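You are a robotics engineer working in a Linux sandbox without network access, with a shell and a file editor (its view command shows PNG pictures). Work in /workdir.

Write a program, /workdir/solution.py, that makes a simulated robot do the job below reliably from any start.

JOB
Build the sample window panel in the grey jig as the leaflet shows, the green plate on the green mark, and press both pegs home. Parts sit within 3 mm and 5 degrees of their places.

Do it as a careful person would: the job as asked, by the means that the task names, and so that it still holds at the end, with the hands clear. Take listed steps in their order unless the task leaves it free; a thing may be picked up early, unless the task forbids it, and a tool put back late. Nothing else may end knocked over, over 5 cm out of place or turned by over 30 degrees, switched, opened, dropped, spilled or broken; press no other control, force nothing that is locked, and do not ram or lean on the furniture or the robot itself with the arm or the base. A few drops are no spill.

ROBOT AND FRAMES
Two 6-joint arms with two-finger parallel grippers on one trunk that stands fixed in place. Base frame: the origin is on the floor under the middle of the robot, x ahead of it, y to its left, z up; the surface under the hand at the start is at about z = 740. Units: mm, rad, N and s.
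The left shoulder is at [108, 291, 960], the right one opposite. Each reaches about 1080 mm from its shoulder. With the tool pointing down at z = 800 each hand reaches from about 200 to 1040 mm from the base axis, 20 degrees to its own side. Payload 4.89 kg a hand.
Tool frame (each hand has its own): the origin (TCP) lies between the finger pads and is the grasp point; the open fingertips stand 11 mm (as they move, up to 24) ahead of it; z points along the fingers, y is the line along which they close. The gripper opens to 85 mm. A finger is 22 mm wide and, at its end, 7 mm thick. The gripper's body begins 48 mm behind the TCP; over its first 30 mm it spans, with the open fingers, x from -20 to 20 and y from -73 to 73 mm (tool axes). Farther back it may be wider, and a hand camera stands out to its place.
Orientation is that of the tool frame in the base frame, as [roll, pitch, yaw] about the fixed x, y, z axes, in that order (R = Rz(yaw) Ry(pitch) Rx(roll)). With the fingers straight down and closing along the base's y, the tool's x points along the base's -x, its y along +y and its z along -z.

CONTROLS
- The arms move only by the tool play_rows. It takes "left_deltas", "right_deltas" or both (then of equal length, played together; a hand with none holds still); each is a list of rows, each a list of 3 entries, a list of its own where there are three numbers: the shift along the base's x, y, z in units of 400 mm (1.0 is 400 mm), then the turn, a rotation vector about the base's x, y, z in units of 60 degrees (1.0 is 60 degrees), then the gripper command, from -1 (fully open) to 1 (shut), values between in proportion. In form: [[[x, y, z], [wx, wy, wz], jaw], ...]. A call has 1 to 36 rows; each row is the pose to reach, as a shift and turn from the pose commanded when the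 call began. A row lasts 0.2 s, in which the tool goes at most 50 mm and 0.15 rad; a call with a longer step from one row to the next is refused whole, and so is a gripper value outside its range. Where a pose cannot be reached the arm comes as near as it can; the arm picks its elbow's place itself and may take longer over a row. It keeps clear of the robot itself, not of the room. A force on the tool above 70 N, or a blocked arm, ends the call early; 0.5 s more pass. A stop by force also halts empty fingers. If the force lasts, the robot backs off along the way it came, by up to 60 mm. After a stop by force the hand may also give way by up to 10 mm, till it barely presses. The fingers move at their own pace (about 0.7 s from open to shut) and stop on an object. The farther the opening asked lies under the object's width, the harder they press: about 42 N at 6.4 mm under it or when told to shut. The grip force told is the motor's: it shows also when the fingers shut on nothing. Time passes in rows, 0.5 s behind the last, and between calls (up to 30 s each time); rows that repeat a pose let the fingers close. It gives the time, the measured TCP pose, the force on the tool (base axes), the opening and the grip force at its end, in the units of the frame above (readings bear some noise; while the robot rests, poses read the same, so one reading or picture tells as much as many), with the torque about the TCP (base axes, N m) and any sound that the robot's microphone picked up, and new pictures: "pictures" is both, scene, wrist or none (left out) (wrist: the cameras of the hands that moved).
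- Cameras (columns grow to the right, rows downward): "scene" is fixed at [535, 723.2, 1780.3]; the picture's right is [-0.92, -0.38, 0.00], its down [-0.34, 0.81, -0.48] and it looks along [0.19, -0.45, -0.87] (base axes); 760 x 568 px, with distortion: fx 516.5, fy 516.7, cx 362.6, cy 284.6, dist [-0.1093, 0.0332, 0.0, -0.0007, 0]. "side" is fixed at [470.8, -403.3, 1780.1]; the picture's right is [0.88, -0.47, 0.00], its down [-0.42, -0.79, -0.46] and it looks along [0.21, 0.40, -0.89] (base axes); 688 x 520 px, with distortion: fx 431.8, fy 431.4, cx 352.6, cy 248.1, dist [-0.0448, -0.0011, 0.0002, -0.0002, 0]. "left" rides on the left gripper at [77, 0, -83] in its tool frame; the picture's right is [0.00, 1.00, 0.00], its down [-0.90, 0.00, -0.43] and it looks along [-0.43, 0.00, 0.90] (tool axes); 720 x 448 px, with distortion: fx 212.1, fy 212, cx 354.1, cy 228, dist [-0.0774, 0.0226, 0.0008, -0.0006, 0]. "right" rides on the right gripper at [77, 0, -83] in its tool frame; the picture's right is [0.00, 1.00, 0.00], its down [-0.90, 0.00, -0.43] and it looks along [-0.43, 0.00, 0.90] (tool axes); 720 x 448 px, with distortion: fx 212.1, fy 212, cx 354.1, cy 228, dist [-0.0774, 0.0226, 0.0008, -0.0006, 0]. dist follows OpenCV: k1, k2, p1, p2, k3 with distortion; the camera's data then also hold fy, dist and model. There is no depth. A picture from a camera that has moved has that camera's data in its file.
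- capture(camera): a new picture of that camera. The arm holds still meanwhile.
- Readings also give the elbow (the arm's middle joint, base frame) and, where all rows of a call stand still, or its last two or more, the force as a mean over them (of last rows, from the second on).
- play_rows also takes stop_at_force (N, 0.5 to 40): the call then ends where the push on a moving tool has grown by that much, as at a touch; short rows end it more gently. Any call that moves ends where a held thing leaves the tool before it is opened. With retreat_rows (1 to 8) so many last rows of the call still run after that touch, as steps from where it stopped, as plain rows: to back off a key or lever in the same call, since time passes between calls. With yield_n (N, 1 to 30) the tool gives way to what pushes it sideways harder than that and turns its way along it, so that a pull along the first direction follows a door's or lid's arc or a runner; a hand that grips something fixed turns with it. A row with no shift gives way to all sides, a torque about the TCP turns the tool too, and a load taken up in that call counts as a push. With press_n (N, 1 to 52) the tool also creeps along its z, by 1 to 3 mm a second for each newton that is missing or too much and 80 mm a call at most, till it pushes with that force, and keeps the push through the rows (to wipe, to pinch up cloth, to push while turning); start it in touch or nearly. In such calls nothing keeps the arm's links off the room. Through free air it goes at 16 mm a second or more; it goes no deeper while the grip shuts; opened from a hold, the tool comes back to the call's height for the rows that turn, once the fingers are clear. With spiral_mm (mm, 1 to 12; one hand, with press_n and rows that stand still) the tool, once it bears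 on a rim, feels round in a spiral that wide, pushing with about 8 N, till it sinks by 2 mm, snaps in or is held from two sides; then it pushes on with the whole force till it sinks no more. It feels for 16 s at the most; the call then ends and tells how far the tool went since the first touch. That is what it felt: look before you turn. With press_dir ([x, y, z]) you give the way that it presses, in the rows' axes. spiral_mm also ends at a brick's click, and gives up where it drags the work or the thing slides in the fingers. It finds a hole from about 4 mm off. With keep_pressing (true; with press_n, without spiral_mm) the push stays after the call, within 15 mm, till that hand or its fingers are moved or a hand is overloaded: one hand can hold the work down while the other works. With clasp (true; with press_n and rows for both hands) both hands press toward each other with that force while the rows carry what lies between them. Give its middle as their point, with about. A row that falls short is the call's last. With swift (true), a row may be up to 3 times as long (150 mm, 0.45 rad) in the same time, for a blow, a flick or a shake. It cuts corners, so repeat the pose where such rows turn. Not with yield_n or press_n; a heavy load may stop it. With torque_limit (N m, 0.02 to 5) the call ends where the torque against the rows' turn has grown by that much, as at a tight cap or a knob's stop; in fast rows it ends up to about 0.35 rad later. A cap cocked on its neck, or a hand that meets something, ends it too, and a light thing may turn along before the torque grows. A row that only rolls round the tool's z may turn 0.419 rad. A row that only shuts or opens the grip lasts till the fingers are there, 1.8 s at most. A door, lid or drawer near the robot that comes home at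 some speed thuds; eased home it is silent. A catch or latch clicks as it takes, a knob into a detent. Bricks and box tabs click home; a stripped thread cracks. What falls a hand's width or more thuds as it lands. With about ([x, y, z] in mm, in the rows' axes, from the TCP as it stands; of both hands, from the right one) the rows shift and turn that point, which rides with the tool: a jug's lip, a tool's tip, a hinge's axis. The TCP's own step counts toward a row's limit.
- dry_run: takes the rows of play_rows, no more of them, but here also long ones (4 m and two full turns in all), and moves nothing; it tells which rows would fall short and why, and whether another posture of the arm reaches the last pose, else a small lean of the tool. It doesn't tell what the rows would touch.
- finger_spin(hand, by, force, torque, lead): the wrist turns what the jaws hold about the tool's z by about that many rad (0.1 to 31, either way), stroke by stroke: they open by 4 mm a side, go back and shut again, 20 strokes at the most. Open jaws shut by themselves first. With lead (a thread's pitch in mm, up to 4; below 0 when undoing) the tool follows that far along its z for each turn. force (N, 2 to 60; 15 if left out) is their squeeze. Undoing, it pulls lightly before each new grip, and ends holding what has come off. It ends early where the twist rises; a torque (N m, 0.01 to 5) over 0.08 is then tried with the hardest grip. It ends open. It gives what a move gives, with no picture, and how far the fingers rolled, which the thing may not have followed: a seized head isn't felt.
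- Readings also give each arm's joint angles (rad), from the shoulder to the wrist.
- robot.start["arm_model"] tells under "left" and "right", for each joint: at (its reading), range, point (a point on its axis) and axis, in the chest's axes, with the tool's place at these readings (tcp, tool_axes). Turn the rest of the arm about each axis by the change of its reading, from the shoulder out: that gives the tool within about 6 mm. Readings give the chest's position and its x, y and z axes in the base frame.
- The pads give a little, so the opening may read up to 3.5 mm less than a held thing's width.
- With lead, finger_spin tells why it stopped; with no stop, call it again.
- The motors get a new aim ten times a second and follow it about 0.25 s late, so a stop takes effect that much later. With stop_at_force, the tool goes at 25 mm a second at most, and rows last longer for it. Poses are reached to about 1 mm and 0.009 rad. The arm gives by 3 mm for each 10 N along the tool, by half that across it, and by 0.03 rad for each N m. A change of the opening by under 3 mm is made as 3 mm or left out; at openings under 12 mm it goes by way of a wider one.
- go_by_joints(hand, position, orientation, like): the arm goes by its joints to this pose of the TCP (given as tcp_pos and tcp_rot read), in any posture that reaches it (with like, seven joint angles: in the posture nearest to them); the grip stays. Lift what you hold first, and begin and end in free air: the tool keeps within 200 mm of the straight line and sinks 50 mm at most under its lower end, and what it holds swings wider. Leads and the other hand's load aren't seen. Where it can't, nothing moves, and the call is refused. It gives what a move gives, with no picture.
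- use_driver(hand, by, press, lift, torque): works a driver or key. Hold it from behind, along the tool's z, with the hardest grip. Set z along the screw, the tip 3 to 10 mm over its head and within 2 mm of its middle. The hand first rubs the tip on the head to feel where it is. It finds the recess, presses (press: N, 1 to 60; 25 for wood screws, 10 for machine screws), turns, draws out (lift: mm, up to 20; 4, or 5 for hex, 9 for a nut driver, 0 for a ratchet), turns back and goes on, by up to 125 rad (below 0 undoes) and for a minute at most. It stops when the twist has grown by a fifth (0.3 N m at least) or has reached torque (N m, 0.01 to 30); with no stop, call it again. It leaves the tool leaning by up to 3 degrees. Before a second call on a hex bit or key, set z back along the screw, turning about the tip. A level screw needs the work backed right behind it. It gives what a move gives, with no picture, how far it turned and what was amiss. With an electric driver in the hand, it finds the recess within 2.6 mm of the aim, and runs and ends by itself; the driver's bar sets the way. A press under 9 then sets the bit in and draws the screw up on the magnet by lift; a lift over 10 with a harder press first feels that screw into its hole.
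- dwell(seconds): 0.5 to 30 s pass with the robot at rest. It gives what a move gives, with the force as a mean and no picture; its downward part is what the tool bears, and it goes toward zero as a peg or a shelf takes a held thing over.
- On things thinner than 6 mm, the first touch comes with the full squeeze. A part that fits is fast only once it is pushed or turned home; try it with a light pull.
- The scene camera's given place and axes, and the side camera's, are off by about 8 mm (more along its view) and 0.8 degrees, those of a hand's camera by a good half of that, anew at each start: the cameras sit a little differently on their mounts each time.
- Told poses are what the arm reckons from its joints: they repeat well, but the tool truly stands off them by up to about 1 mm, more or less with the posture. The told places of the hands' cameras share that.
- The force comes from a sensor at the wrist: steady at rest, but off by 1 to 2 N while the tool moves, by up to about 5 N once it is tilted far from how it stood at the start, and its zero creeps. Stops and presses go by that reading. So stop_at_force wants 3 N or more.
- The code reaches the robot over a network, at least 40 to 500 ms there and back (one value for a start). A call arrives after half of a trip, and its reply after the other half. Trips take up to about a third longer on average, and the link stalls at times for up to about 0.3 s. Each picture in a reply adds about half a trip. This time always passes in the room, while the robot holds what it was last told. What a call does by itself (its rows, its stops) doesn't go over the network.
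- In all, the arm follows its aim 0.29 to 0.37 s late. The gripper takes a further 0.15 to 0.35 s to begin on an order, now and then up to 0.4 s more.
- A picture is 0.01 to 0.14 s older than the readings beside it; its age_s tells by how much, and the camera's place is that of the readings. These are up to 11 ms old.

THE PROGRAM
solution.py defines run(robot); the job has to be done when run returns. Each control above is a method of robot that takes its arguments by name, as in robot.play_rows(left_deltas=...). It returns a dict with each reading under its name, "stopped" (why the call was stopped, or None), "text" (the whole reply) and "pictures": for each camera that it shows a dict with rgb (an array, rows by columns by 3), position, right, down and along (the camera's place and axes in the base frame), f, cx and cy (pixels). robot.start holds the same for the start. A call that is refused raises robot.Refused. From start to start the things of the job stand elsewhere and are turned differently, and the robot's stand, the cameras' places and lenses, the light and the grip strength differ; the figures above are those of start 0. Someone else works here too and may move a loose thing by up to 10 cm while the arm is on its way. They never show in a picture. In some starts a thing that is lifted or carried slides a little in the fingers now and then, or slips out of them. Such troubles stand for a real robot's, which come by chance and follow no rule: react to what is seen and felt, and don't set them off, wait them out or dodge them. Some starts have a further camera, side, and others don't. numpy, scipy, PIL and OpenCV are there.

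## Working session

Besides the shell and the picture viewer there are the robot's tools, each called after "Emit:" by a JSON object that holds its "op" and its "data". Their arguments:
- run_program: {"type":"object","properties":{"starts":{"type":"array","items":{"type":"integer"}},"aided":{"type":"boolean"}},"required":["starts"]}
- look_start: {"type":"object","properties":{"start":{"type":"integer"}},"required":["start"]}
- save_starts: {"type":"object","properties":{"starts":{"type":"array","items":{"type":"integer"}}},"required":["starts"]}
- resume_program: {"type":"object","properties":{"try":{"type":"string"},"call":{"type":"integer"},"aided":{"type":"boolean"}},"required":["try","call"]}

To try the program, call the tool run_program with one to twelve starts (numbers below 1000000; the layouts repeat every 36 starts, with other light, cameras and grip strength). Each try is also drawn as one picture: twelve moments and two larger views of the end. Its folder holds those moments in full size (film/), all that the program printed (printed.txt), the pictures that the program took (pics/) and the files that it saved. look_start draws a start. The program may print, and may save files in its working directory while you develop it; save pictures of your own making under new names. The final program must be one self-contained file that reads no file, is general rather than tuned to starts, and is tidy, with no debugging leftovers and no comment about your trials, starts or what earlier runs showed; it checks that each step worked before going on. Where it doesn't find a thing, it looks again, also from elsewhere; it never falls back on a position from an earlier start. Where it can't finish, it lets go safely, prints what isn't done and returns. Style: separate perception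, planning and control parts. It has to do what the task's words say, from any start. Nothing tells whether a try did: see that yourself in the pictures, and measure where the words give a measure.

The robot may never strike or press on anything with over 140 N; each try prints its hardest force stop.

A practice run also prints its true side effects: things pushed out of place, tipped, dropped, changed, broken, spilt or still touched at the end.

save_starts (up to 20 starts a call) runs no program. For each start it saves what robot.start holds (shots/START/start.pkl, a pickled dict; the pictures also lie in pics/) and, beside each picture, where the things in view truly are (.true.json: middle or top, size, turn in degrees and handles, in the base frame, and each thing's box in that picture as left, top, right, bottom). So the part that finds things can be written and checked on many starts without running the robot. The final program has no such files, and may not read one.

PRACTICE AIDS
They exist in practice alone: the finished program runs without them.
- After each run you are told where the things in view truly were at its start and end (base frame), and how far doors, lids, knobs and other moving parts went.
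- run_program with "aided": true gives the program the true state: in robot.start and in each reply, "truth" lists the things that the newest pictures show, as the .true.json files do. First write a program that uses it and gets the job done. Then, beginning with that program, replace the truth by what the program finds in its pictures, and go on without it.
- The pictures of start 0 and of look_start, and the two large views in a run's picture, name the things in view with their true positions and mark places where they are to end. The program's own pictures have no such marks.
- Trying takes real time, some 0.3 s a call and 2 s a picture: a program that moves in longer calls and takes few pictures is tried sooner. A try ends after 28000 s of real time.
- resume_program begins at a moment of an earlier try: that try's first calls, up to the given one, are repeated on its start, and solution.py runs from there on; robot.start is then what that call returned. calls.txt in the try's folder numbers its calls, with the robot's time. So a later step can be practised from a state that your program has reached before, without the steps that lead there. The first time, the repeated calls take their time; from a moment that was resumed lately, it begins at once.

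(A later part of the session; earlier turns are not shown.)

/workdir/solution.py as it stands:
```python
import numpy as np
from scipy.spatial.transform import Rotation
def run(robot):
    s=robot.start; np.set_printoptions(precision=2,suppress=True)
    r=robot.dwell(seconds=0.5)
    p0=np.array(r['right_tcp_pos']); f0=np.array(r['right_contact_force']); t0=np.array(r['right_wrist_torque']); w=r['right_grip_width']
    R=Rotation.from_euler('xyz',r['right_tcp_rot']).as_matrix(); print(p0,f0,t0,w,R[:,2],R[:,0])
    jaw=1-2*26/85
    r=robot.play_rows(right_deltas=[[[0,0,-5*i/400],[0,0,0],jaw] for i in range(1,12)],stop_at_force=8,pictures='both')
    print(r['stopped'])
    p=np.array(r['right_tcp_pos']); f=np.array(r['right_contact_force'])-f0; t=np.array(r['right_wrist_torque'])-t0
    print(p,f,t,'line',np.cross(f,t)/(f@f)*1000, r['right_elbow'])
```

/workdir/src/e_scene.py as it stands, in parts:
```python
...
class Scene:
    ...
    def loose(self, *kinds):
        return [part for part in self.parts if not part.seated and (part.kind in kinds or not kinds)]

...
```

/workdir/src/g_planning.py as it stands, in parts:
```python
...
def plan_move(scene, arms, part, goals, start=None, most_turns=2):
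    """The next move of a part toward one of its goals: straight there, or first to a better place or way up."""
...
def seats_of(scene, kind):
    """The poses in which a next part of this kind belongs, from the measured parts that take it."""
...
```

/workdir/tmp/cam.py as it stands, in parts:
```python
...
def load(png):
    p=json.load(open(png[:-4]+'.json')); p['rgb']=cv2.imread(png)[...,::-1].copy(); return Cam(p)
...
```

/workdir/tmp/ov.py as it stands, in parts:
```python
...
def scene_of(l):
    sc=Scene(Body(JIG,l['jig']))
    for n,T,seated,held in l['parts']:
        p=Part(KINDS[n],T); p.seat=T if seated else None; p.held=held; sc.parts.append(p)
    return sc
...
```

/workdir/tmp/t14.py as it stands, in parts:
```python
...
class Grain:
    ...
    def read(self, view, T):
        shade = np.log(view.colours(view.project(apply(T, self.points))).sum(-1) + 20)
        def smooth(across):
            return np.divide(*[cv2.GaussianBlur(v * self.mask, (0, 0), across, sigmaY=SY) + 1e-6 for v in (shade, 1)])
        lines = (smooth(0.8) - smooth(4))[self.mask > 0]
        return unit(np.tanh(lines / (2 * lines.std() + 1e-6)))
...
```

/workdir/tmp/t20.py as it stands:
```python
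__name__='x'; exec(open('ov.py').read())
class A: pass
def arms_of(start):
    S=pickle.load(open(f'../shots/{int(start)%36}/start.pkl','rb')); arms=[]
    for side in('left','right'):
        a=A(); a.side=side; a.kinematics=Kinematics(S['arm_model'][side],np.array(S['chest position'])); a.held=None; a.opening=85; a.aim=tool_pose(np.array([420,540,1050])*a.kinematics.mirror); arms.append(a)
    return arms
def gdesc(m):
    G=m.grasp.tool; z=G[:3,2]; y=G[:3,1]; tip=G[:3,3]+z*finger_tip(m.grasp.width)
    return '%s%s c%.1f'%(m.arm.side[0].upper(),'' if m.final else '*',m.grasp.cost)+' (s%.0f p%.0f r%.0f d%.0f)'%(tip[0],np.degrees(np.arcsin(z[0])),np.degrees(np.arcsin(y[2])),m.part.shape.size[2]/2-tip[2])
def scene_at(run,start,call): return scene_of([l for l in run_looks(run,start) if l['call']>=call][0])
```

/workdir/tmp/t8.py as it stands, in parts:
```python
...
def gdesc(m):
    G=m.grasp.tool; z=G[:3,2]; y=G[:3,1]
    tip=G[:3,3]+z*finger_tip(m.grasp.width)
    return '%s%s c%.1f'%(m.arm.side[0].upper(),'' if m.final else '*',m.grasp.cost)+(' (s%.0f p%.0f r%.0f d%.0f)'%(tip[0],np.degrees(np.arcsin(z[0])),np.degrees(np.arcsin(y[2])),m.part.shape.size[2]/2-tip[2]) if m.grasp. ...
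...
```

```bash
cd /workdir/tmp && cat > t54.py <<'E'
"""re-plan every logged move of the nominal runs with the present code"""
import os
__name__='x'; exec(open('t24.py').read())
seen=set(); part=int(sys.argv[1])
for d in sorted(glob.glob('/workdir/runs/02[23479]_start*'),reverse=True):
    run,st=d[14:].split('_start')
    if int(st)%36 in seen or not os.path.exists(d+'/looks.pkl') or 'peg height' not in open(d+'/log.txt').read(): continue
    seen.add(int(st)%36)
    if int(st)%2!=part: continue
    L=pickle.load(open(d+'/looks.pkl','rb')); arms=arms_of(st); out=[]
    for x in open(d+'/log.txt'):
        if '] move ' not in x: continue
        c=int(x.split(']')[0][1:]); old=x.split('] move ')[1].split(' [')[0]; pos=eval('['+x.split(' [')[-1])[:3]
        sc=scene_of([l for l in L if l['call']>c][0]); p=min(sc.loose(),key=lambda p:norm(p.centre-pos))
        try: m=plan_move(sc,arms,p,seats_of(sc,p.kind))
        except Exception as e: out.append(old+' EXC'); continue
        oc=float(old.split(' c')[1].split()[0])
        if not m or m.grasp.cost>oc+0.5: out.append(f'[{c}] {old} -> {m and gdesc(m)}')
    print(run,st,' | '.join(out),flush=True)
print(len(seen))
E
(python3 t54.py 0 > l0.txt 2>&1 & python3 t54.py 1 > l4.txt 2>&1; wait); cat l0.txt l4.txt | grep -E "\->|EXC|^[0-9]+$|Error" | cut -c1-330
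```

```text
029 32 [652] peg L* c1.0 (s-17 p-2 r0 d18) -> L* c2.0 (s-19 p-14 r0 d16)
029 30 [285] trimmer L c2.6 (s-18 p8 r0 d28) -> L c4.0 (s18 p16 r0 d28) | [460] peg R* c11.3 (s5 p-35 r7 d7) -> R* c13.8 (s13 p-41 r-7 d4) | [481] peg R* c11.8 (s4 p-40 r-3 d8) -> R* c14.8 (s6 p-36 r-9 d6)
024 58 [763] peg L* c5.9 (s-19 p-25 r8 d11) -> L* c6.8 (s-20 p-35 r7 d10)
30
024 57 [526] peg L* c7.1 (s2 p13 r10 d15) -> L* c8.8 (s2 p13 r10 d15)
30
```

```bash
cd /workdir && cat build.sh && wc -l src/*.py && ls tmp | head -100 && cat tmp/dragtest.py
```

```text
#!/bin/bash
# build.sh [dev files appended after the job]; with none, the logging lines are left out
cd /workdir
if [ $# -gt 0 ]; then cat src/[a-z]_*.py "$@" > solution.py
else cat src/[a-z]_*.py | grep -vE '^\s*(log\(|_state\[|_dbg\[)' | sed 's/except Snag as snag:/except Snag:/' > solution.py; fi
python3 -c "import ast;ast.parse(open('/workdir/solution.py').read())"
   130 src/a_geometry.py
   211 src/b_models.py
   306 src/c_vision.py
   248 src/d_search.py
   285 src/e_scene.py
    79 src/f_kinematics.py
   395 src/g_planning.py
   130 src/m_control.py
   408 src/n_skills.py
   211 src/z_job.py
  2403 total
_res.py
a.png
b.png
ba.py
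base.py
base2.py
cal005.pkl
cam.py
cfg.py
dev.py
devlog.py
dragtest.py
drops.py
e1.py
e2.py
e30.py
e31.py
e32.py
e33.py
e34.py
e35.py
e36.py
e37.py
ed.py
holes.pkl
kin.py
l0.txt
l26.txt
l4.txt
l8.txt
lint.py
m0.txt
m1.txt
m_survey.py
mkresume.py
mont.py
orth.py
ov.py
p1.py
p2.py
p3.py
p4.py
prof.out
q1.py
q2.py
q3.py
slid022.pkl
slid023.pkl
src_bak_0930
src_before_recovery
src_run023
src_run027
sum.sh
t1.py
t10.py
t11.py
t12.py
t13.py
t14.py
t15.py
t16.py
t17.py
t18.py
t19.py
t2.py
t20.py
t21.py
t21_m0.txt
t21_m1.txt
t21_plan.txt
t22.py
t23.py
t24.py
t25.py
t26.py
t27.py
t28.py
t29.py
t3.py
t30.py
t31.py
t32.py
t33.py
t34.py
t35.py
t36.py
t37.py
t38.py
t39.py
t4.py
t40.py
t41.py
t42.py
t43.py
t44.py
t45.py
t46.py
t47.py
t48.py
t49.py


# ---- drag test ----
def _drag_once(self, part):
    stroke = plan_drag(self.scene, self.arms, part); before = part.T; kind = part.kind
    log("DRAGTEST", kind.name, show(before), stroke and (stroke[0].side, show(stroke[1]), stroke[2]))
    if stroke:
        self.drag(stroke); self.search_near(kind, part.centre)
        p = min(self.scene.loose(kind), key=lambda p: norm(p.centre - before[:3, 3]), default=None)
        log("DRAGTEST after", p and (show(p.T), p.centre - before[:3, 3]))
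        return p
def _build(self):
    self.survey(); self.find_missing((PEGS,))
    for p in self.scene.loose(PEGS): _drag_once(self, p)
    p = min(self.scene.loose(TRIMMERS), key=lambda p: p.centre[0])
    p = _drag_once(self, p) or p
    p = _drag_once(self, p) or p
    p = _drag_once(self, p) or p
    for p in self.scene.loose(STUDS)[:1] + self.scene.loose(BLOCKS)[:1]: _drag_once(self, p)
Job.build = _build
```

```bash
cd /workdir && cat src/z_job.py
```

```text
# ======================================================================================
# The job
# ======================================================================================

FLOOR_GUESS = 740.0 + JIG_THICKNESS
# Tool poses as x, y, z, yaw, pitch, roll (mm, degrees): in the base frame, then from the jig's middle.
JIG_SEARCH = [(660, 90, 1030, 0, 12, 0), (700, 200, 1050, -90, 10, 0), (560, -60, 1080, 20, 15, 0),
              (720, 0, 1010, 0, 0, 0), (620, 180, 1000, -20, 5, 0)]
JIG_VIEWS = [(-20, 0, 200, 0, -20, 0), (20, 0, 230, 90, 0, 0), (170, 100, 260, 0, 0, -12), (20, 10, 230, -90, 0, 0)]
BENCH_VIEWS = {
    "left": [(-60, 370, 320, -90, 0, 0), (230, 400, 290, -90, 0, 12), (200, 400, 290, 0, 10, 0), (-90, 450, 320, 0, 0, 0)],
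    "right": [(0, -470, 300, 90, 0, 0), (140, -520, 280, 0, 5, 0), (-80, -420, 300, 0, 0, 0)],
}
# Views round a place: turn, distance, height over the table, pitch.
RING_VIEWS = [(0, 0, 320, 0)] + [(turn, 130, 215, 12) for turn in (-140, -75, 0, 75, 140)]
MOST_SETBACKS, MOST_ACTIONS = 14, 70
STEPS = [(SOLE, HEAD), (STUDS,), (TRIMMERS,), (BLOCKS,), (SHEATHING,), (PEGS,)]


def listed_pose(entry, origin=np.eye(4)):
    return origin @ tool_pose(entry[:3], *rad(entry[3:]))


def mirrored(entry):
    x, y, z, yaw, pitch, roll = entry
    return x, -y, z, -yaw, pitch, -roll


class Job(Skills):
    def __init__(self, robot):
        super().__init__(robot)
        self.setbacks, self.frame_checked = 0, True
        self.lost = {}  # for each kind, the part that fell last, as it was then

    @property
    def variation(self):
        """-1, 0 or 1, changing with each setback, so that a search is not repeated from the very same places."""
        return (self.setbacks + 1) % 3 - 1

    def survey(self):
        """Finds the jig, fits both hand cameras to it, and finds the parts."""
        views, jig = [], None
        for entry in JIG_SEARCH:
            views.append(self.look_from(self.left, listed_pose(entry)))
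            jig = find_jig(views[-1], FLOOR_GUESS)
            if jig:
                break
        else:
            raise Trouble("the jig was not found")
        jig.T = flat_pose(*jig.T[:3, 3], yaw_of(jig.T))
        self.scene = Scene(jig)
        for arm in self.arms:
            entries = JIG_VIEWS if arm is self.left else [mirrored(entry) for entry in JIG_VIEWS]
            own = [self.look_from(arm, listed_pose(entry, jig.T)) for entry in entries]
            seen = jig if arm is self.left else Body(JIG, jig.T)
            if calibrate(arm.mount, own, seen) < 0.6:
                raise Trouble(f"the {arm.side} camera could not be fitted to the jig")
            arm.set_error(jig.T @ inv(seen.T))
            views += own + [self.look_from(arm, listed_pose(entry, jig.T)) for entry in BENCH_VIEWS[arm.side]]
        for kind in (SHEATHING, STUDS, SOLE, HEAD, TRIMMERS, BLOCKS, PEG_STAND):
            self.scene.discover(kind, views)
        for part in self.scene.parts:
            self.scene.refit(part, nearest_views(views, part), 4)

    def find_missing(self, kinds):
        """Looks over the bench anew while parts of these kinds are not known."""
        views, origin = [], shifted(self.scene.jig.T, self.variation * np.array([60, 90, 0]))
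        for arm in self.arms:
            if any(self.scene.missing(kind) for kind in kinds):
                arm.ask_opening(85)
                views += self.views_from(arm, [listed_pose(entry, origin) for entry in BENCH_VIEWS[arm.side]])
                for kind in kinds:
                    self.scene.discover(kind, views)
        for kind in kinds:
            if self.scene.missing(kind):
                self.part = self.lost.get(kind)
                raise Trouble(f"a {kind.name} was not found")

    def views_from(self, arm, tools):
        """Pictures from those of these poses that the hand can get to."""
        views = []
        for tool in tools:
            with contextlib.suppress(NoWay):
                views.append(self.look_from(arm, tool))
        return views

    def inspect(self, arm):
        """Measures anew what the next part will go on, with the camera of the hand that will add it."""
        views = self.view_jig(arm)
        for part in self.scene.seated(SHEATHING) or self.scene.seated(SOLE, HEAD, STUDS, TRIMMERS):
            if not self.is_seen_home(part, part.seat, views, part.kind is SHEATHING) and not self.scene.seated(PEGS):
                self.confirm(arm, part, part.seat)
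        self.frame_checked = True

    def search_near(self, kind, place):
        """Views a place from several sides, and takes stock of what lies there."""
        arm, heading = self.nearest_arm(place)
        arm.ask_opening(85)
        tools, lowest = [], max([0] + [apply(part.T, part.shape.bulk)[:, 2].max() + 80 for part in self.scene.parts])
        for turn, radius, height, pitch in RING_VIEWS:
            tool = tool_pose([*place[:2], max(self.scene.table_z + height, lowest)], heading + rad(turn + 20 * self.variation), rad(pitch))
            tools.append(shifted(tool, radius * unit(tool[:3, 0] * [1, 1, 0])))
        views = self.views_from(arm, tools)
        self.scene.review(views, place, kind)
        if kind is PEGS and kind in self.step and self.scene.missing(PEGS):
            for seat in seats_of(self.scene, PEGS)[::12]:
                self.scene.discover_standing(seat, self.view_hole(seat))
            if self.scene.missing(PEGS):
                self.scene.discover_fallen_peg(views, place)

    def recover(self, trouble):
        """Frees the hands after a step that failed, and finds out where the part that it was about has got to."""
        part = self.part
        self.frame_checked = False
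        if isinstance(trouble, Dropped):
            self.scene.parts.remove(part)
            self.lost[part.kind] = part
        self.back_off()
        if any(arm.held for arm in self.arms):
            self.put_aside()
        elif part:
            self.search_near(part.kind, part.centre)
            for found in self.scene.loose(part.kind) if part.kind in self.step else []:
                seat = seat_taken(self.scene, found, not isinstance(trouble, NotHome))
                if seat is not None:
                    self.confirm(self.nearest_arm(found.centre)[0], found, seat)

    @property
    def step(self):
        """The kinds of the first step that is not done."""
        return next((kinds for kinds in STEPS if len(self.scene.seated(*kinds)) < sum(kind.count for kind in kinds)), ())

    def plan_seating(self, part):
        return plan_move(self.scene, self.arms, part, seats_of(self.scene, part.kind))

    def plan_clearing(self, part):
        return plan_aside(self.scene, self.arms, part)

    def make_room(self, part):
        """Takes a neighbour away from a part that the fingers cannot get round, or else drags it into the open."""
        self.part = part
        self.scene.failed_picks.clear()
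        clearing = next(filter(None, map(self.plan_clearing, self.scene.neighbours(part))), None)
        if clearing:
            return self.transfer(clearing, self.plan_clearing)
        stroke = plan_drag(self.scene, self.arms, part)
        if not stroke:
            raise Trouble(f"no hand can take the {part.kind.name}")
        self.drag(stroke)
        self.search_near(part.kind, part.centre)

    def move_next(self, parts):
        """Brings one of these parts nearer to its seat, first any that has fallen."""
        strays = [part for part in parts if self.scene.is_stray(part)]
        move = min(filter(None, map(self.plan_seating, strays or parts)), key=lambda move: move.cost, default=None)
        if not move or sum(norm(tool[:3, 3] - move.part.centre) < 70 for tool in self.scene.failed_picks) > 1:
            return self.make_room(move.part if move else (strays or parts)[0])
        if move.final and not strays and (move.part.kind in (SHEATHING, PEGS) or not self.frame_checked):
            self.inspect(move.arm)
        self.transfer(move, self.plan_seating)

    def advance(self):
        """Does the next thing that the job needs."""
        if any(self.scene.missing(kind) for kind in self.step):
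            self.find_missing(self.step)
        else:
            self.move_next(self.scene.loose(*self.step))

    def build(self):
        self.survey()
        pending = None
        for _ in range(MOST_ACTIONS):
            try:
                if pending:
                    self.recover(pending)
                elif self.step:
                    self.advance()
                else:
                    return
                pending = None
            except (Trouble, ValueError) as trouble:  # the latter from a fit that had nothing to go on
                log("TROUBLE", trouble if isinstance(trouble, Trouble) else __import__("traceback").format_exc())
                pending, self.setbacks = trouble, self.setbacks + 1
                if self.setbacks > MOST_SETBACKS:
                    raise

    def withdraw(self):
        """Leaves the hands empty and clear of the work."""
        with contextlib.suppress(Trouble):
            self.back_off()
            if any(arm.held for arm in self.arms):
                self.put_aside()
        for arm in self.arms:
            with contextlib.suppress(Trouble):
                self.park(arm)

    def undone(self):
        done = [part.kind for part in self.scene.seated()] if self.scene else []
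        return [f"{kind.count - done.count(kind)} x {kind.name}" for kinds in STEPS for kind in kinds if done.count(kind) < kind.count]


def run(robot):
    job = Job(robot)
    try:
        job.build()
    except (Trouble, ValueError) as trouble:
        print("Stopped:", trouble)
    finally:
        if job.scene:
            job.withdraw()
        print("Not in place: " + ", ".join(job.undone()) if job.undone() else "The panel is built.")
```

```bash
cd /workdir && cat src/n_skills.py
```

```text
# ======================================================================================
# Control: skills
# ======================================================================================

GIVE = 0.8  # mm for each N by which the foot of a held part yields


class NoWay(Trouble):
    """No free path to a pose was found."""


class Snag(Trouble):
    """A held part did not go into its seat."""


class NotHome(Trouble):
    """A part that was put into its seat is not right in it."""


class Skills:
    def __init__(self, robot):
        self.link = Link(robot)
        self.left, self.right = self.arms = Arm(self.link, "left"), Arm(self.link, "right")
        self.scene = None
        self.part, self.move = None, None  # what is being worked on

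    # ---- moving about ----

    def park(self, arm):
        if norm(arm.aim[:3, 3] - parking(arm)[:3, 3]) > 20:
            self.go(arm, parking(arm))

    def go(self, arm, goal):
        if self.scene:
            rows = plan_route(self.scene, arm, arm.aim, goal, arm.opening, arm.held, arm.hold)
        else:
            rows = arm.kinematics.line(arm.aim, goal)
        if rows is None:
            raise NoWay(f"the {arm.side} arm has no free way")
        if rows:
            arm.follow(rows)

    def travel(self, arm, goal):
        """Takes one hand to a pose, with the other out of its way."""
        self.park(self.right if arm is self.left else self.left)
        self.go(arm, goal)

    def look_from(self, arm, tool, room=20):
        """Takes a picture from a tool pose, or from as near to it as the hand comes freely."""
        tool = within_reach(arm, tool)
        while self.scene and arm_clearance(self.scene, arm, tool, arm.opening) < room:
            tool = within_reach(arm, shifted(tool, Z * 20))
        self.travel(arm, tool)
        return arm.look()

    def nearest_arm(self, point):
        """The arm that is nearest to a point, and the heading from its base to there."""
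        arm = min(self.arms, key=lambda arm: norm(point - arm.kinematics.base))
        return arm, arm.kinematics.heading_to(point)

    # ---- taking and leaving ----

    def check_place(self, part, view):
        """Updates a loose part and its neighbours from a view, which has to show it unless it is hidden. Tells how far off it was."""
        before = part.centre
        if len(visible_edges(part, view, self.scene.others(part))[0]) < 18:
            return 0.0
        if not self.scene.find_again(part, [view]) or self.scene.find_hole(part, [view]):
            raise Trouble(f"the {part.kind.name} is not where it was")
        for other in self.scene.loose():
            if other is not part and is_level(other.shape, other.T) and norm(other.centre - part.centre) < 200:
                self.scene.refit(other, [view], 5)
        return norm(part.centre - before)

    def pick(self, move):
        """Takes a part from in front of the hand and lifts it."""
        arm, part, grasp = move.arm, move.part, move.grasp
        out, tool = way_out(part.T, grasp), part.T @ grasp.tool
        rise = max(apply(part.T, part.shape.bulk) @ out) + 12 - apply(tool, Z * finger_tip(grasp.width)) @ out
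        arm.ask_opening(grasp.opening)
        arm.move(shifted(tool, out * rise))
        if self.check_place(part, arm.look()) > 12:
            raise Trouble(f"the {part.kind.name} has been moved")
        tool = part.T @ grasp.tool
        if norm(difference(shifted(tool, out * rise), arm.aim) * [1, 1, 1, 50, 50, 50]) > 2:
            arm.move(shifted(tool, out * rise))
        if arm.feel(tool, 8) and (arm.tool - tool)[:3, 3] @ out > 2.5:
            self.scene.failed_picks.append(tool)
            raise Trouble(f"the fingers met something at the {part.kind.name}")
        arm.set_opening(0)
        log("   gripped", arm.opening, arm.reading("gripper_force"), arm.push)
        if not grasp.width - 4 < arm.opening < (grasp.width + 4 if move.final else grasp.opening - 2):
            arm.set_opening(grasp.opening)
            self.scene.failed_picks.append(tool)
            raise Trouble(f"the fingers did not close on the {part.kind.name}")
        arm.take(part, hold_of(grasp, inv(part.T) @ arm.tool))
        if part.kind is not PEGS and (move.final or is_level(part.shape, move.start)):
            view = arm.look()
            if part.kind in BEAMS and abs(slid_by(part, [view])) > 12:
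                self.release(move)
                raise Trouble(f"the {part.kind.name} has been moved")
            arm.watch = HoldWatch(part, view, arm.pads) if move.final else None
        arm.move(shifted(arm.aim, Z * LIFT), 30)

    def release(self, move):
        arm, out = move.arm, way_out(move.part.T, move.grasp)
        arm.held = None
        arm.set_opening(move.grasp.width + 10)
        arm.move(shifted(arm.aim, out * LIFT), 30)

    def set_down(self, move):
        arm = move.arm
        tool = move.goal @ inv(arm.hold)
        self.travel(arm, shifted(tool, Z * LIFT))
        arm.feel(shifted(tool, Z * 8), 5)
        arm.feel(shifted(arm.aim, -Z * 18), 4, 1.8)
        log("   set down", tool_error(arm, tool), arm.push)
        move.part.T = move.goal
        self.release(move)

    def press(self, point, force, rub=0.0):
        """Presses down on a point with the shut fingers, circling by rub. Tells how far above it they came to rest."""
        arm, heading = self.nearest_arm(point)
        tool = tool_pose(point + Z * finger_tip(0), heading)
        arm.ask_opening(0)
        self.travel(arm, shifted(tool, Z * 75))
        if arm.feel(shifted(tool, Z * 25), 4) or arm.feel(shifted(tool, -Z * 8), 4, 3):
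            for _ in range(4):
                before = arm.tool[2, 3]
                arm.play([shifted(arm.aim, offset) for offset in circle(rub, 7)] + [arm.aim], press_n=force)
                log("      pressed", tool_error(arm, tool), arm.push)
                if before - arm.tool[2, 3] < 0.7:
                    break
        height = arm.tool[2, 3] - tool[2, 3]
        arm.move(shifted(arm.tool, Z * 60), 20)
        return height

    def drag(self, stroke):
        """Sets the shut fingers down, and draws them along with a light press."""
        arm, tool, way = stroke
        arm.ask_opening(0)
        self.travel(arm, shifted(tool, Z * LIFT))
        if arm.feel(shifted(tool, Z * 20), 4) or arm.feel(shifted(tool, -Z * 10), 4, 3):
            arm.play(straight(arm.aim, shifted(arm.aim, way), int(norm(way) / 3)), press_n=7, press_dir=[0, 0, -1])
            log("   dragged", way, tool_error(arm, shifted(tool, way)), arm.push)
        arm.move(shifted(arm.tool, Z * LIFT), 20)

    # ---- seating ----

    def check_hold(self, arm):
        """Measures how the held part sits in the fingers; gives the angle by which it has swung there."""
        part, before = arm.held, arm.hold
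        T = arm.watch.follow(arm.look(), part.T, arm.pads)
        if T is None:
            raise Trouble(f"the {part.kind.name} is not seen in the fingers")
        arm.take(part, inv(arm.tool) @ T)
        return abs(difference(arm.hold, before)[4])

    def guide(self, arm, poses, force=25):
        """Takes the held part through these poses. Tells whether it was stopped."""
        return bool(arm.play([T @ inv(arm.hold) for T in poses], stop_at_force=force))

    def slide(self, arm, start, way):
        """Slides the held part from a pose till it bears on a wall. Tells how far it was sent and where it first touched.

        A wall that belongs to a loose part gives way, so a light push counts too if it lasts.
        """
        touches = []
        for sent in np.arange(1.2, 9, 1.2):
            self.guide(arm, straight(arm.aim @ arm.hold, shifted(start, way * sent)))
            log("      slide", round(sent, 1), tool_error(arm), "F", arm.push @ _state["seat"][:3, :3])
            push = -arm.push @ way
            touches = touches + [sent - push * GIVE] if push > 0.9 else []
            if push > 1.8 or len(touches) > 1:
                return sent, min(touches)
        raise Snag(f"the {arm.held.kind.name} met no wall")

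    def enter(self, arm, entry, depth):
        """Starts the held part into its seat corner first, the way one does it by hand. Gives the seat as it was felt.

        The corner dips in well clear of the walls and is slid against the end wall. The other end follows and
        feels for its own wall; then both are slid against the side walls, and the part is righted.
        """
        lengthwise, sideways = entry.outward
        rise, roll, inside, aside = depth + 5, rad(14), -3.5, -4.0
        arm.move(entry.pose(inside, aside, -8, rise, roll) @ inv(arm.hold), 20)
        arm.follow([arm.aim] * 2)
        self.guide(arm, straight(arm.aim @ arm.hold, entry.pose(inside, aside, depth, rise, roll), 5, 1))
        sent, first = np.array(self.slide(arm, entry.pose(-1.5, aside, depth, rise, roll), lengthwise)) - 1.5
        self.guide(arm, straight(arm.aim @ arm.hold, entry.pose(sent, aside, depth, 0, roll), 4, 1))
        _, play = self.slide(arm, entry.pose(first, aside, depth, 0, roll), -lengthwise)
        along = first - play / 2
        across = self.slide(arm, entry.pose(along, -2.5, depth, 0, roll), sideways)[1] - 2.5 + depth * np.tan(roll)
        self.guide(arm, straight(arm.aim @ arm.hold, entry.pose(along, across + 0.8, depth), 6, 2))
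        log("      righted", round(first, 1), round(play, 1), round(across, 1), tool_error(arm), "F", arm.push @ _state["seat"][:3, :3])
        felt = shifted(entry.seat, lengthwise * along + sideways * (across - 0.6))
        self.guide(arm, straight(arm.aim @ arm.hold, shifted(felt, Z * (entry.rim - depth)), 1, 2))
        return felt

    def lower(self, arm, seat, heights):
        """Works the held part down to these heights over its seat, giving way to its side walls."""
        for height in heights:
            stopped = self.guide(arm, rocking(arm.aim @ arm.hold, shifted(seat, Z * height), arm.held.shape.size[0]), 20)
            log("      lowered", height, stopped, tool_error(arm), "F", arm.push @ _state["seat"][:3, :3])
            if self.check_hold(arm) * arm.held.shape.size[0] / 2 > 4 or stopped:
                raise Snag(f"the {arm.held.kind.name} has caught")
            push = arm.push @ seat[:3, 1]
            seat = seat @ pose(Y * np.clip(push - np.clip(push, -0.8, 0.8), -2, 2) * GIVE)
        return seat

    def fit_beam(self, arm, seat, attempt):
        """Takes the held beam from over its seat down into it."""
        part = arm.held
        entry = Entry(part, seat, arm.kinematics.base)
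        if attempt % 2:
            entry = Entry(part, seat, apply(seat, entry.corner * [-1, 1, 1]))
        last = max(release_height(part), 3)
        stages = [height for height in (entry.rim - 14, entry.rim - 36) if height > last + 4]
        felt = self.lower(arm, self.enter(arm, entry, (5.5, 7.0, 4.5)[attempt % 3]), stages + [last])
        if not release_height(part):
            arm.feel(shifted(felt, -Z * 4) @ inv(arm.hold), 7, 1.5)
        return seat

    def lay_board(self, arm, seat, attempt):
        arm.move(shifted(seat, Z * 16) @ inv(arm.hold), 20)
        arm.feel(shifted(seat, -Z * 4) @ inv(arm.hold), 3.5, 1.5)
        return seat

    def sight_hole(self, arm, seat):
        """Measures the held peg and the board's hole in one picture. Gives the peg's seat under that hole."""
        peg, mouth = arm.held, apply(seat, X * PEG.neck)
        over = shifted(seat, Z * (PEG_SHANK + 12)) @ inv(arm.hold)
        arm.move(shifted(over, -26 * unit(over[:3, 0] * [1, 1, 0])), 20)
        arm.follow([arm.aim] * 2)
        view, face = arm.look(), apply(peg.T, -X * PEG.end)
        hole, head = find_ring(BOARD_HOLE, mouth, view, (4, 0.3)), find_ring(PEG_FACE, face, view, (4, 4))
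        if head is None:
            raise Trouble("the peg is not seen in the fingers")
        log("      sighted", None if hole is None else (hole - mouth) @ flat(over), (head - face) @ flat(over), "misfit", board_misfit(self.scene, mouth) @ flat(over))
        sight = head - view.eye
        arm.take(peg, inv(arm.tool) @ shifted(peg.T, view.eye + sight * (face - view.eye)[2] / sight[2] - face))
        return seat if hole is None else shifted(seat, hole - mouth)

    def dab(self, arm, tool, reach):
        """Lowers the held peg through a tool pose till it bears. Tells how far under that pose it came to rest.

        It is lifted first, since dragging its tip would swing it round in the fingers.
        """
        above = shifted(tool, Z * 2.5)
        lifted = shifted(arm.aim, Z * max(above[2, 3] - arm.aim[2, 3], 0))
        arm.play([lifted] * 2 + arm.kinematics.line(lifted, above, 10) + [above])
        arm.feel(shifted(tool, -Z * reach), 5, 1.3)
        log("      dab", (arm.tool - tool)[:3, 3] @ flat(tool), arm.push @ flat(tool))
        return tool[2, 3] - arm.tool[2, 3]

    def peg_takes(self, arm, tool):
        """Whether the held peg goes into the plate's hole from a tool pose at which it stands on the plate."""
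        if self.dab(arm, tool, 8) < 1.8:
            return False
        arm.feel(shifted(tool, -Z * 14), 18, 1.5)
        log("      firm", (arm.tool - tool)[:3, 3] @ flat(tool), arm.push @ flat(tool))
        return tool[2, 3] - arm.tool[2, 3] > 3.8

    def start_peg(self, arm, seat, attempt):
        """Sets the held peg through the board's hole into the plate's. On the way it draws the board into line."""
        board, misfit = self.scene.seated(SHEATHING)[0], board_misfit(self.scene, seat[:3, 3])
        rim = shifted(self.sight_hole(arm, seat), Z * (PEG_SHANK + 3)) @ inv(arm.hold)
        beside = 12 * unit((board.centre - seat[:3, 3]) * [1, 1, 0])
        rim = shifted(rim, -Z * self.dab(arm, shifted(rim, beside), 12))
        through = next((offset for offset in dab_pattern(4.0) if self.dab(arm, shifted(rim, offset), 7) > 5), None)
        if through is None:
            raise Trouble("the peg did not find the board's hole")
        on_plate = shifted(rim, through + misfit - Z * BOARD_THICKNESS)
        for offset in dab_pattern(4.4):
            if self.peg_takes(arm, shifted(on_plate, board_shift(self.scene, offset))):
                return shifted(seat, misfit)
        raise Trouble("the peg did not find the plate's hole")

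    def seat(self, move):
        """Carries the held part to its seat, puts it in and lets it go. Gives the seat as it was found."""
        arm, part, seat = move.arm, move.part, move.goal
        put_in = {SHEATHING: self.lay_board, PEGS: self.start_peg}.get(part.kind, self.fit_beam)
        _state["seat"] = seat
        self.travel(arm, shifted(seat, Z * LIFT) @ inv(arm.hold))
        for attempt in range(3):
            if part.kind is not PEGS:
                self.check_hold(arm)
            if not can_release(self.scene, arm, part, move.grasp, seat, arm.hold, True):
                break
            try:
                part.T = seat = put_in(arm, seat, attempt)
                log("   down", tool_error(arm), arm.push)
                self.release(move)
                return seat
            except Snag as snag:
                log("SNAG", snag)
                arm.play(arm.kinematics.line(arm.aim, shifted(arm.aim, Z * (seat[2, 3] + LIFT + 15 - part.centre[2])), 10))
        raise Trouble(f"the {part.kind.name} does not go in as it is held")

    # ---- checking ----

    def block_is_home(self, arm, block, seat):
        height = self.press(apply(seat, Z * BLOCK.size[2] / 2), 15)
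        log("   block height", round(height, 1))
        block.T = shifted(seat, Z * height)
        return abs(height) < TOLERANCE

    def view_hole(self, seat):
        arm, heading = self.nearest_arm(seat[:3, 3])
        arm.ask_opening(85)
        return self.look_from(arm, aimed_at(seat[:3, 3], 185, heading))

    def peg_is_home(self, arm, peg, seat):
        """Presses a peg right down if it stands upright in its hole. One that binds is worked loose with a circling press."""
        face = apply(seat, -X * PEG.end)
        head = find_ring(PEG_FACE, face + Z * PEG_PROUD, self.view_hole(seat), (4, 8))
        log("   peg stands", None if head is None else head - face)
        if head is None or norm((head - face)[:2]) > 7:
            return False
        for force, rub, leeway in ((45, 0, 1.8), (25, 3, 0), (50, 0, TOLERANCE)):
            height = self.press(face, force, rub)
            log("   peg height", round(height, 1))
            peg.T = shifted(seat, Z * height)
            if abs(height) < leeway:
                return True
        return False

    def view_jig(self, arm):
        """Two pictures of the frame, from far enough apart to tell heights well."""
        near, far = (apply(self.scene.jig.T, (0, y, TIMBER_HEIGHT)) for y in (-50, 50))
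        pitch = next((p for p in rad([-15, -5, 5]) if arm.kinematics.reaches(aimed_at(far, 220, 0, p), 10)), rad(15))
        arm.ask_opening(85)
        return [self.look_from(arm, tool) for tool in (aimed_at(near, 220, 0, pitch + rad(25)), aimed_at(far, 220, 0, pitch))]

    def is_seen_home(self, part, seat, views, felt_down=False):
        """Measures a part in its seat. Unless an end stands clearly proud, it is taken to lie flat in there."""
        if not felt_down and self.scene.refit_seated(part, seat, views, False) and off_seat(part, seat)[:, 2].max() > 2.5:
            log("   proud", off_seat(part, seat).ravel())
            return False
        seen = self.scene.refit_seated(part, seat, views, True)
        log("   seated at", seen, show(inv(self.scene.jig.T) @ part.T), off_seat(part, seat).ravel())
        return seen and np.abs(off_seat(part, seat)).max() < TOLERANCE

    def timber_is_home(self, arm, part, seat):
        """Measures a beam or the board, closer if in doubt. One that seems to stand proud is pressed down and felt."""
        if self.is_seen_home(part, seat, [arm.look()]) or self.is_seen_home(part, seat, self.view_jig(arm)):
            return True
        proud = off_seat(part, seat)[:, 2]
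        for _ in range(3 if proud.max() > 2.5 else 0):
            heights = [self.press(end, 20) for end in ends_of(part.shape, seat)[np.argsort(-proud)]]
            log("   felt heights", np.round(heights, 1))
            if np.abs(heights).max() < 2:
                return self.is_seen_home(part, seat, self.view_jig(arm), felt_down=True)
        return False

    def confirm(self, arm, part, seat):
        """Makes sure that a part lies right in a seat."""
        self.part, part.seat = part, None
        if not {BLOCKS: self.block_is_home, PEGS: self.peg_is_home}.get(part.kind, self.timber_is_home)(arm, part, seat):
            raise NotHome(f"the {part.kind.name} is not home")
        part.seat = seat

    # ---- whole moves ----

    def transfer(self, move, plan):
        """Looks at a part from where it will be taken, plans anew from what is seen, and carries the move out."""
        def hover():
            return shifted(part.T @ move.grasp.tool, way_out(part.T, move.grasp) * LIFT)

        part = self.part = move.part
        for _ in range(3):
            arm, tool = move.arm, part.T @ move.grasp.tool
            arm.ask_opening(85 if is_level(part.shape, part.T) and part.kind is not PEGS else move.grasp.opening)
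            self.check_place(part, self.look_from(arm, hover(), 0))
            move = self.move = plan(part)
            if not move:
                self.scene.failed_picks.append(tool)
                raise Trouble(f"no hand can take the {part.kind.name}")
            if move.arm is arm:
                break
        log("move", part.kind.name, gdesc(move), show(part.T))
        if norm(difference(hover(), move.arm.aim) * [1, 1, 1, 99, 99, 99]) > 25:
            self.travel(move.arm, hover())
        self.pick(move)
        if move.final:
            self.confirm(move.arm, part, self.seat(move))
        else:
            self.set_down(move)

    def back_off(self):
        """Raises the hands that are low, straight up."""
        for arm in self.arms:
            if arm.aim[2, 3] < self.scene.table_z + 170:
                arm.play(arm.kinematics.line(arm.aim, within_reach(arm, shifted(arm.aim, Z * 100), 2), 15))

    def put_aside(self):
        """Puts the held part down on a free place, or back where it was, or with no way to either, straight down."""
        arm, part, grasp = self.move[:3]
        places = (place for turns in rests_of(part) for place in staging_places(self.scene, part, turns))
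        usable = (place for place in places if (place @ inv(arm.hold))[2, 2] < -0.5
                  and can_release(self.scene, arm, part, grasp, place, arm.hold, False))
        try:
            self.set_down(self.move._replace(goal=next(usable, self.move.start)))
        except NoWay:
            arm.feel(shifted(arm.aim, Z * (self.scene.table_z - arm.aim[2, 3])), 4)
            self.release(self.move)
            raise
```

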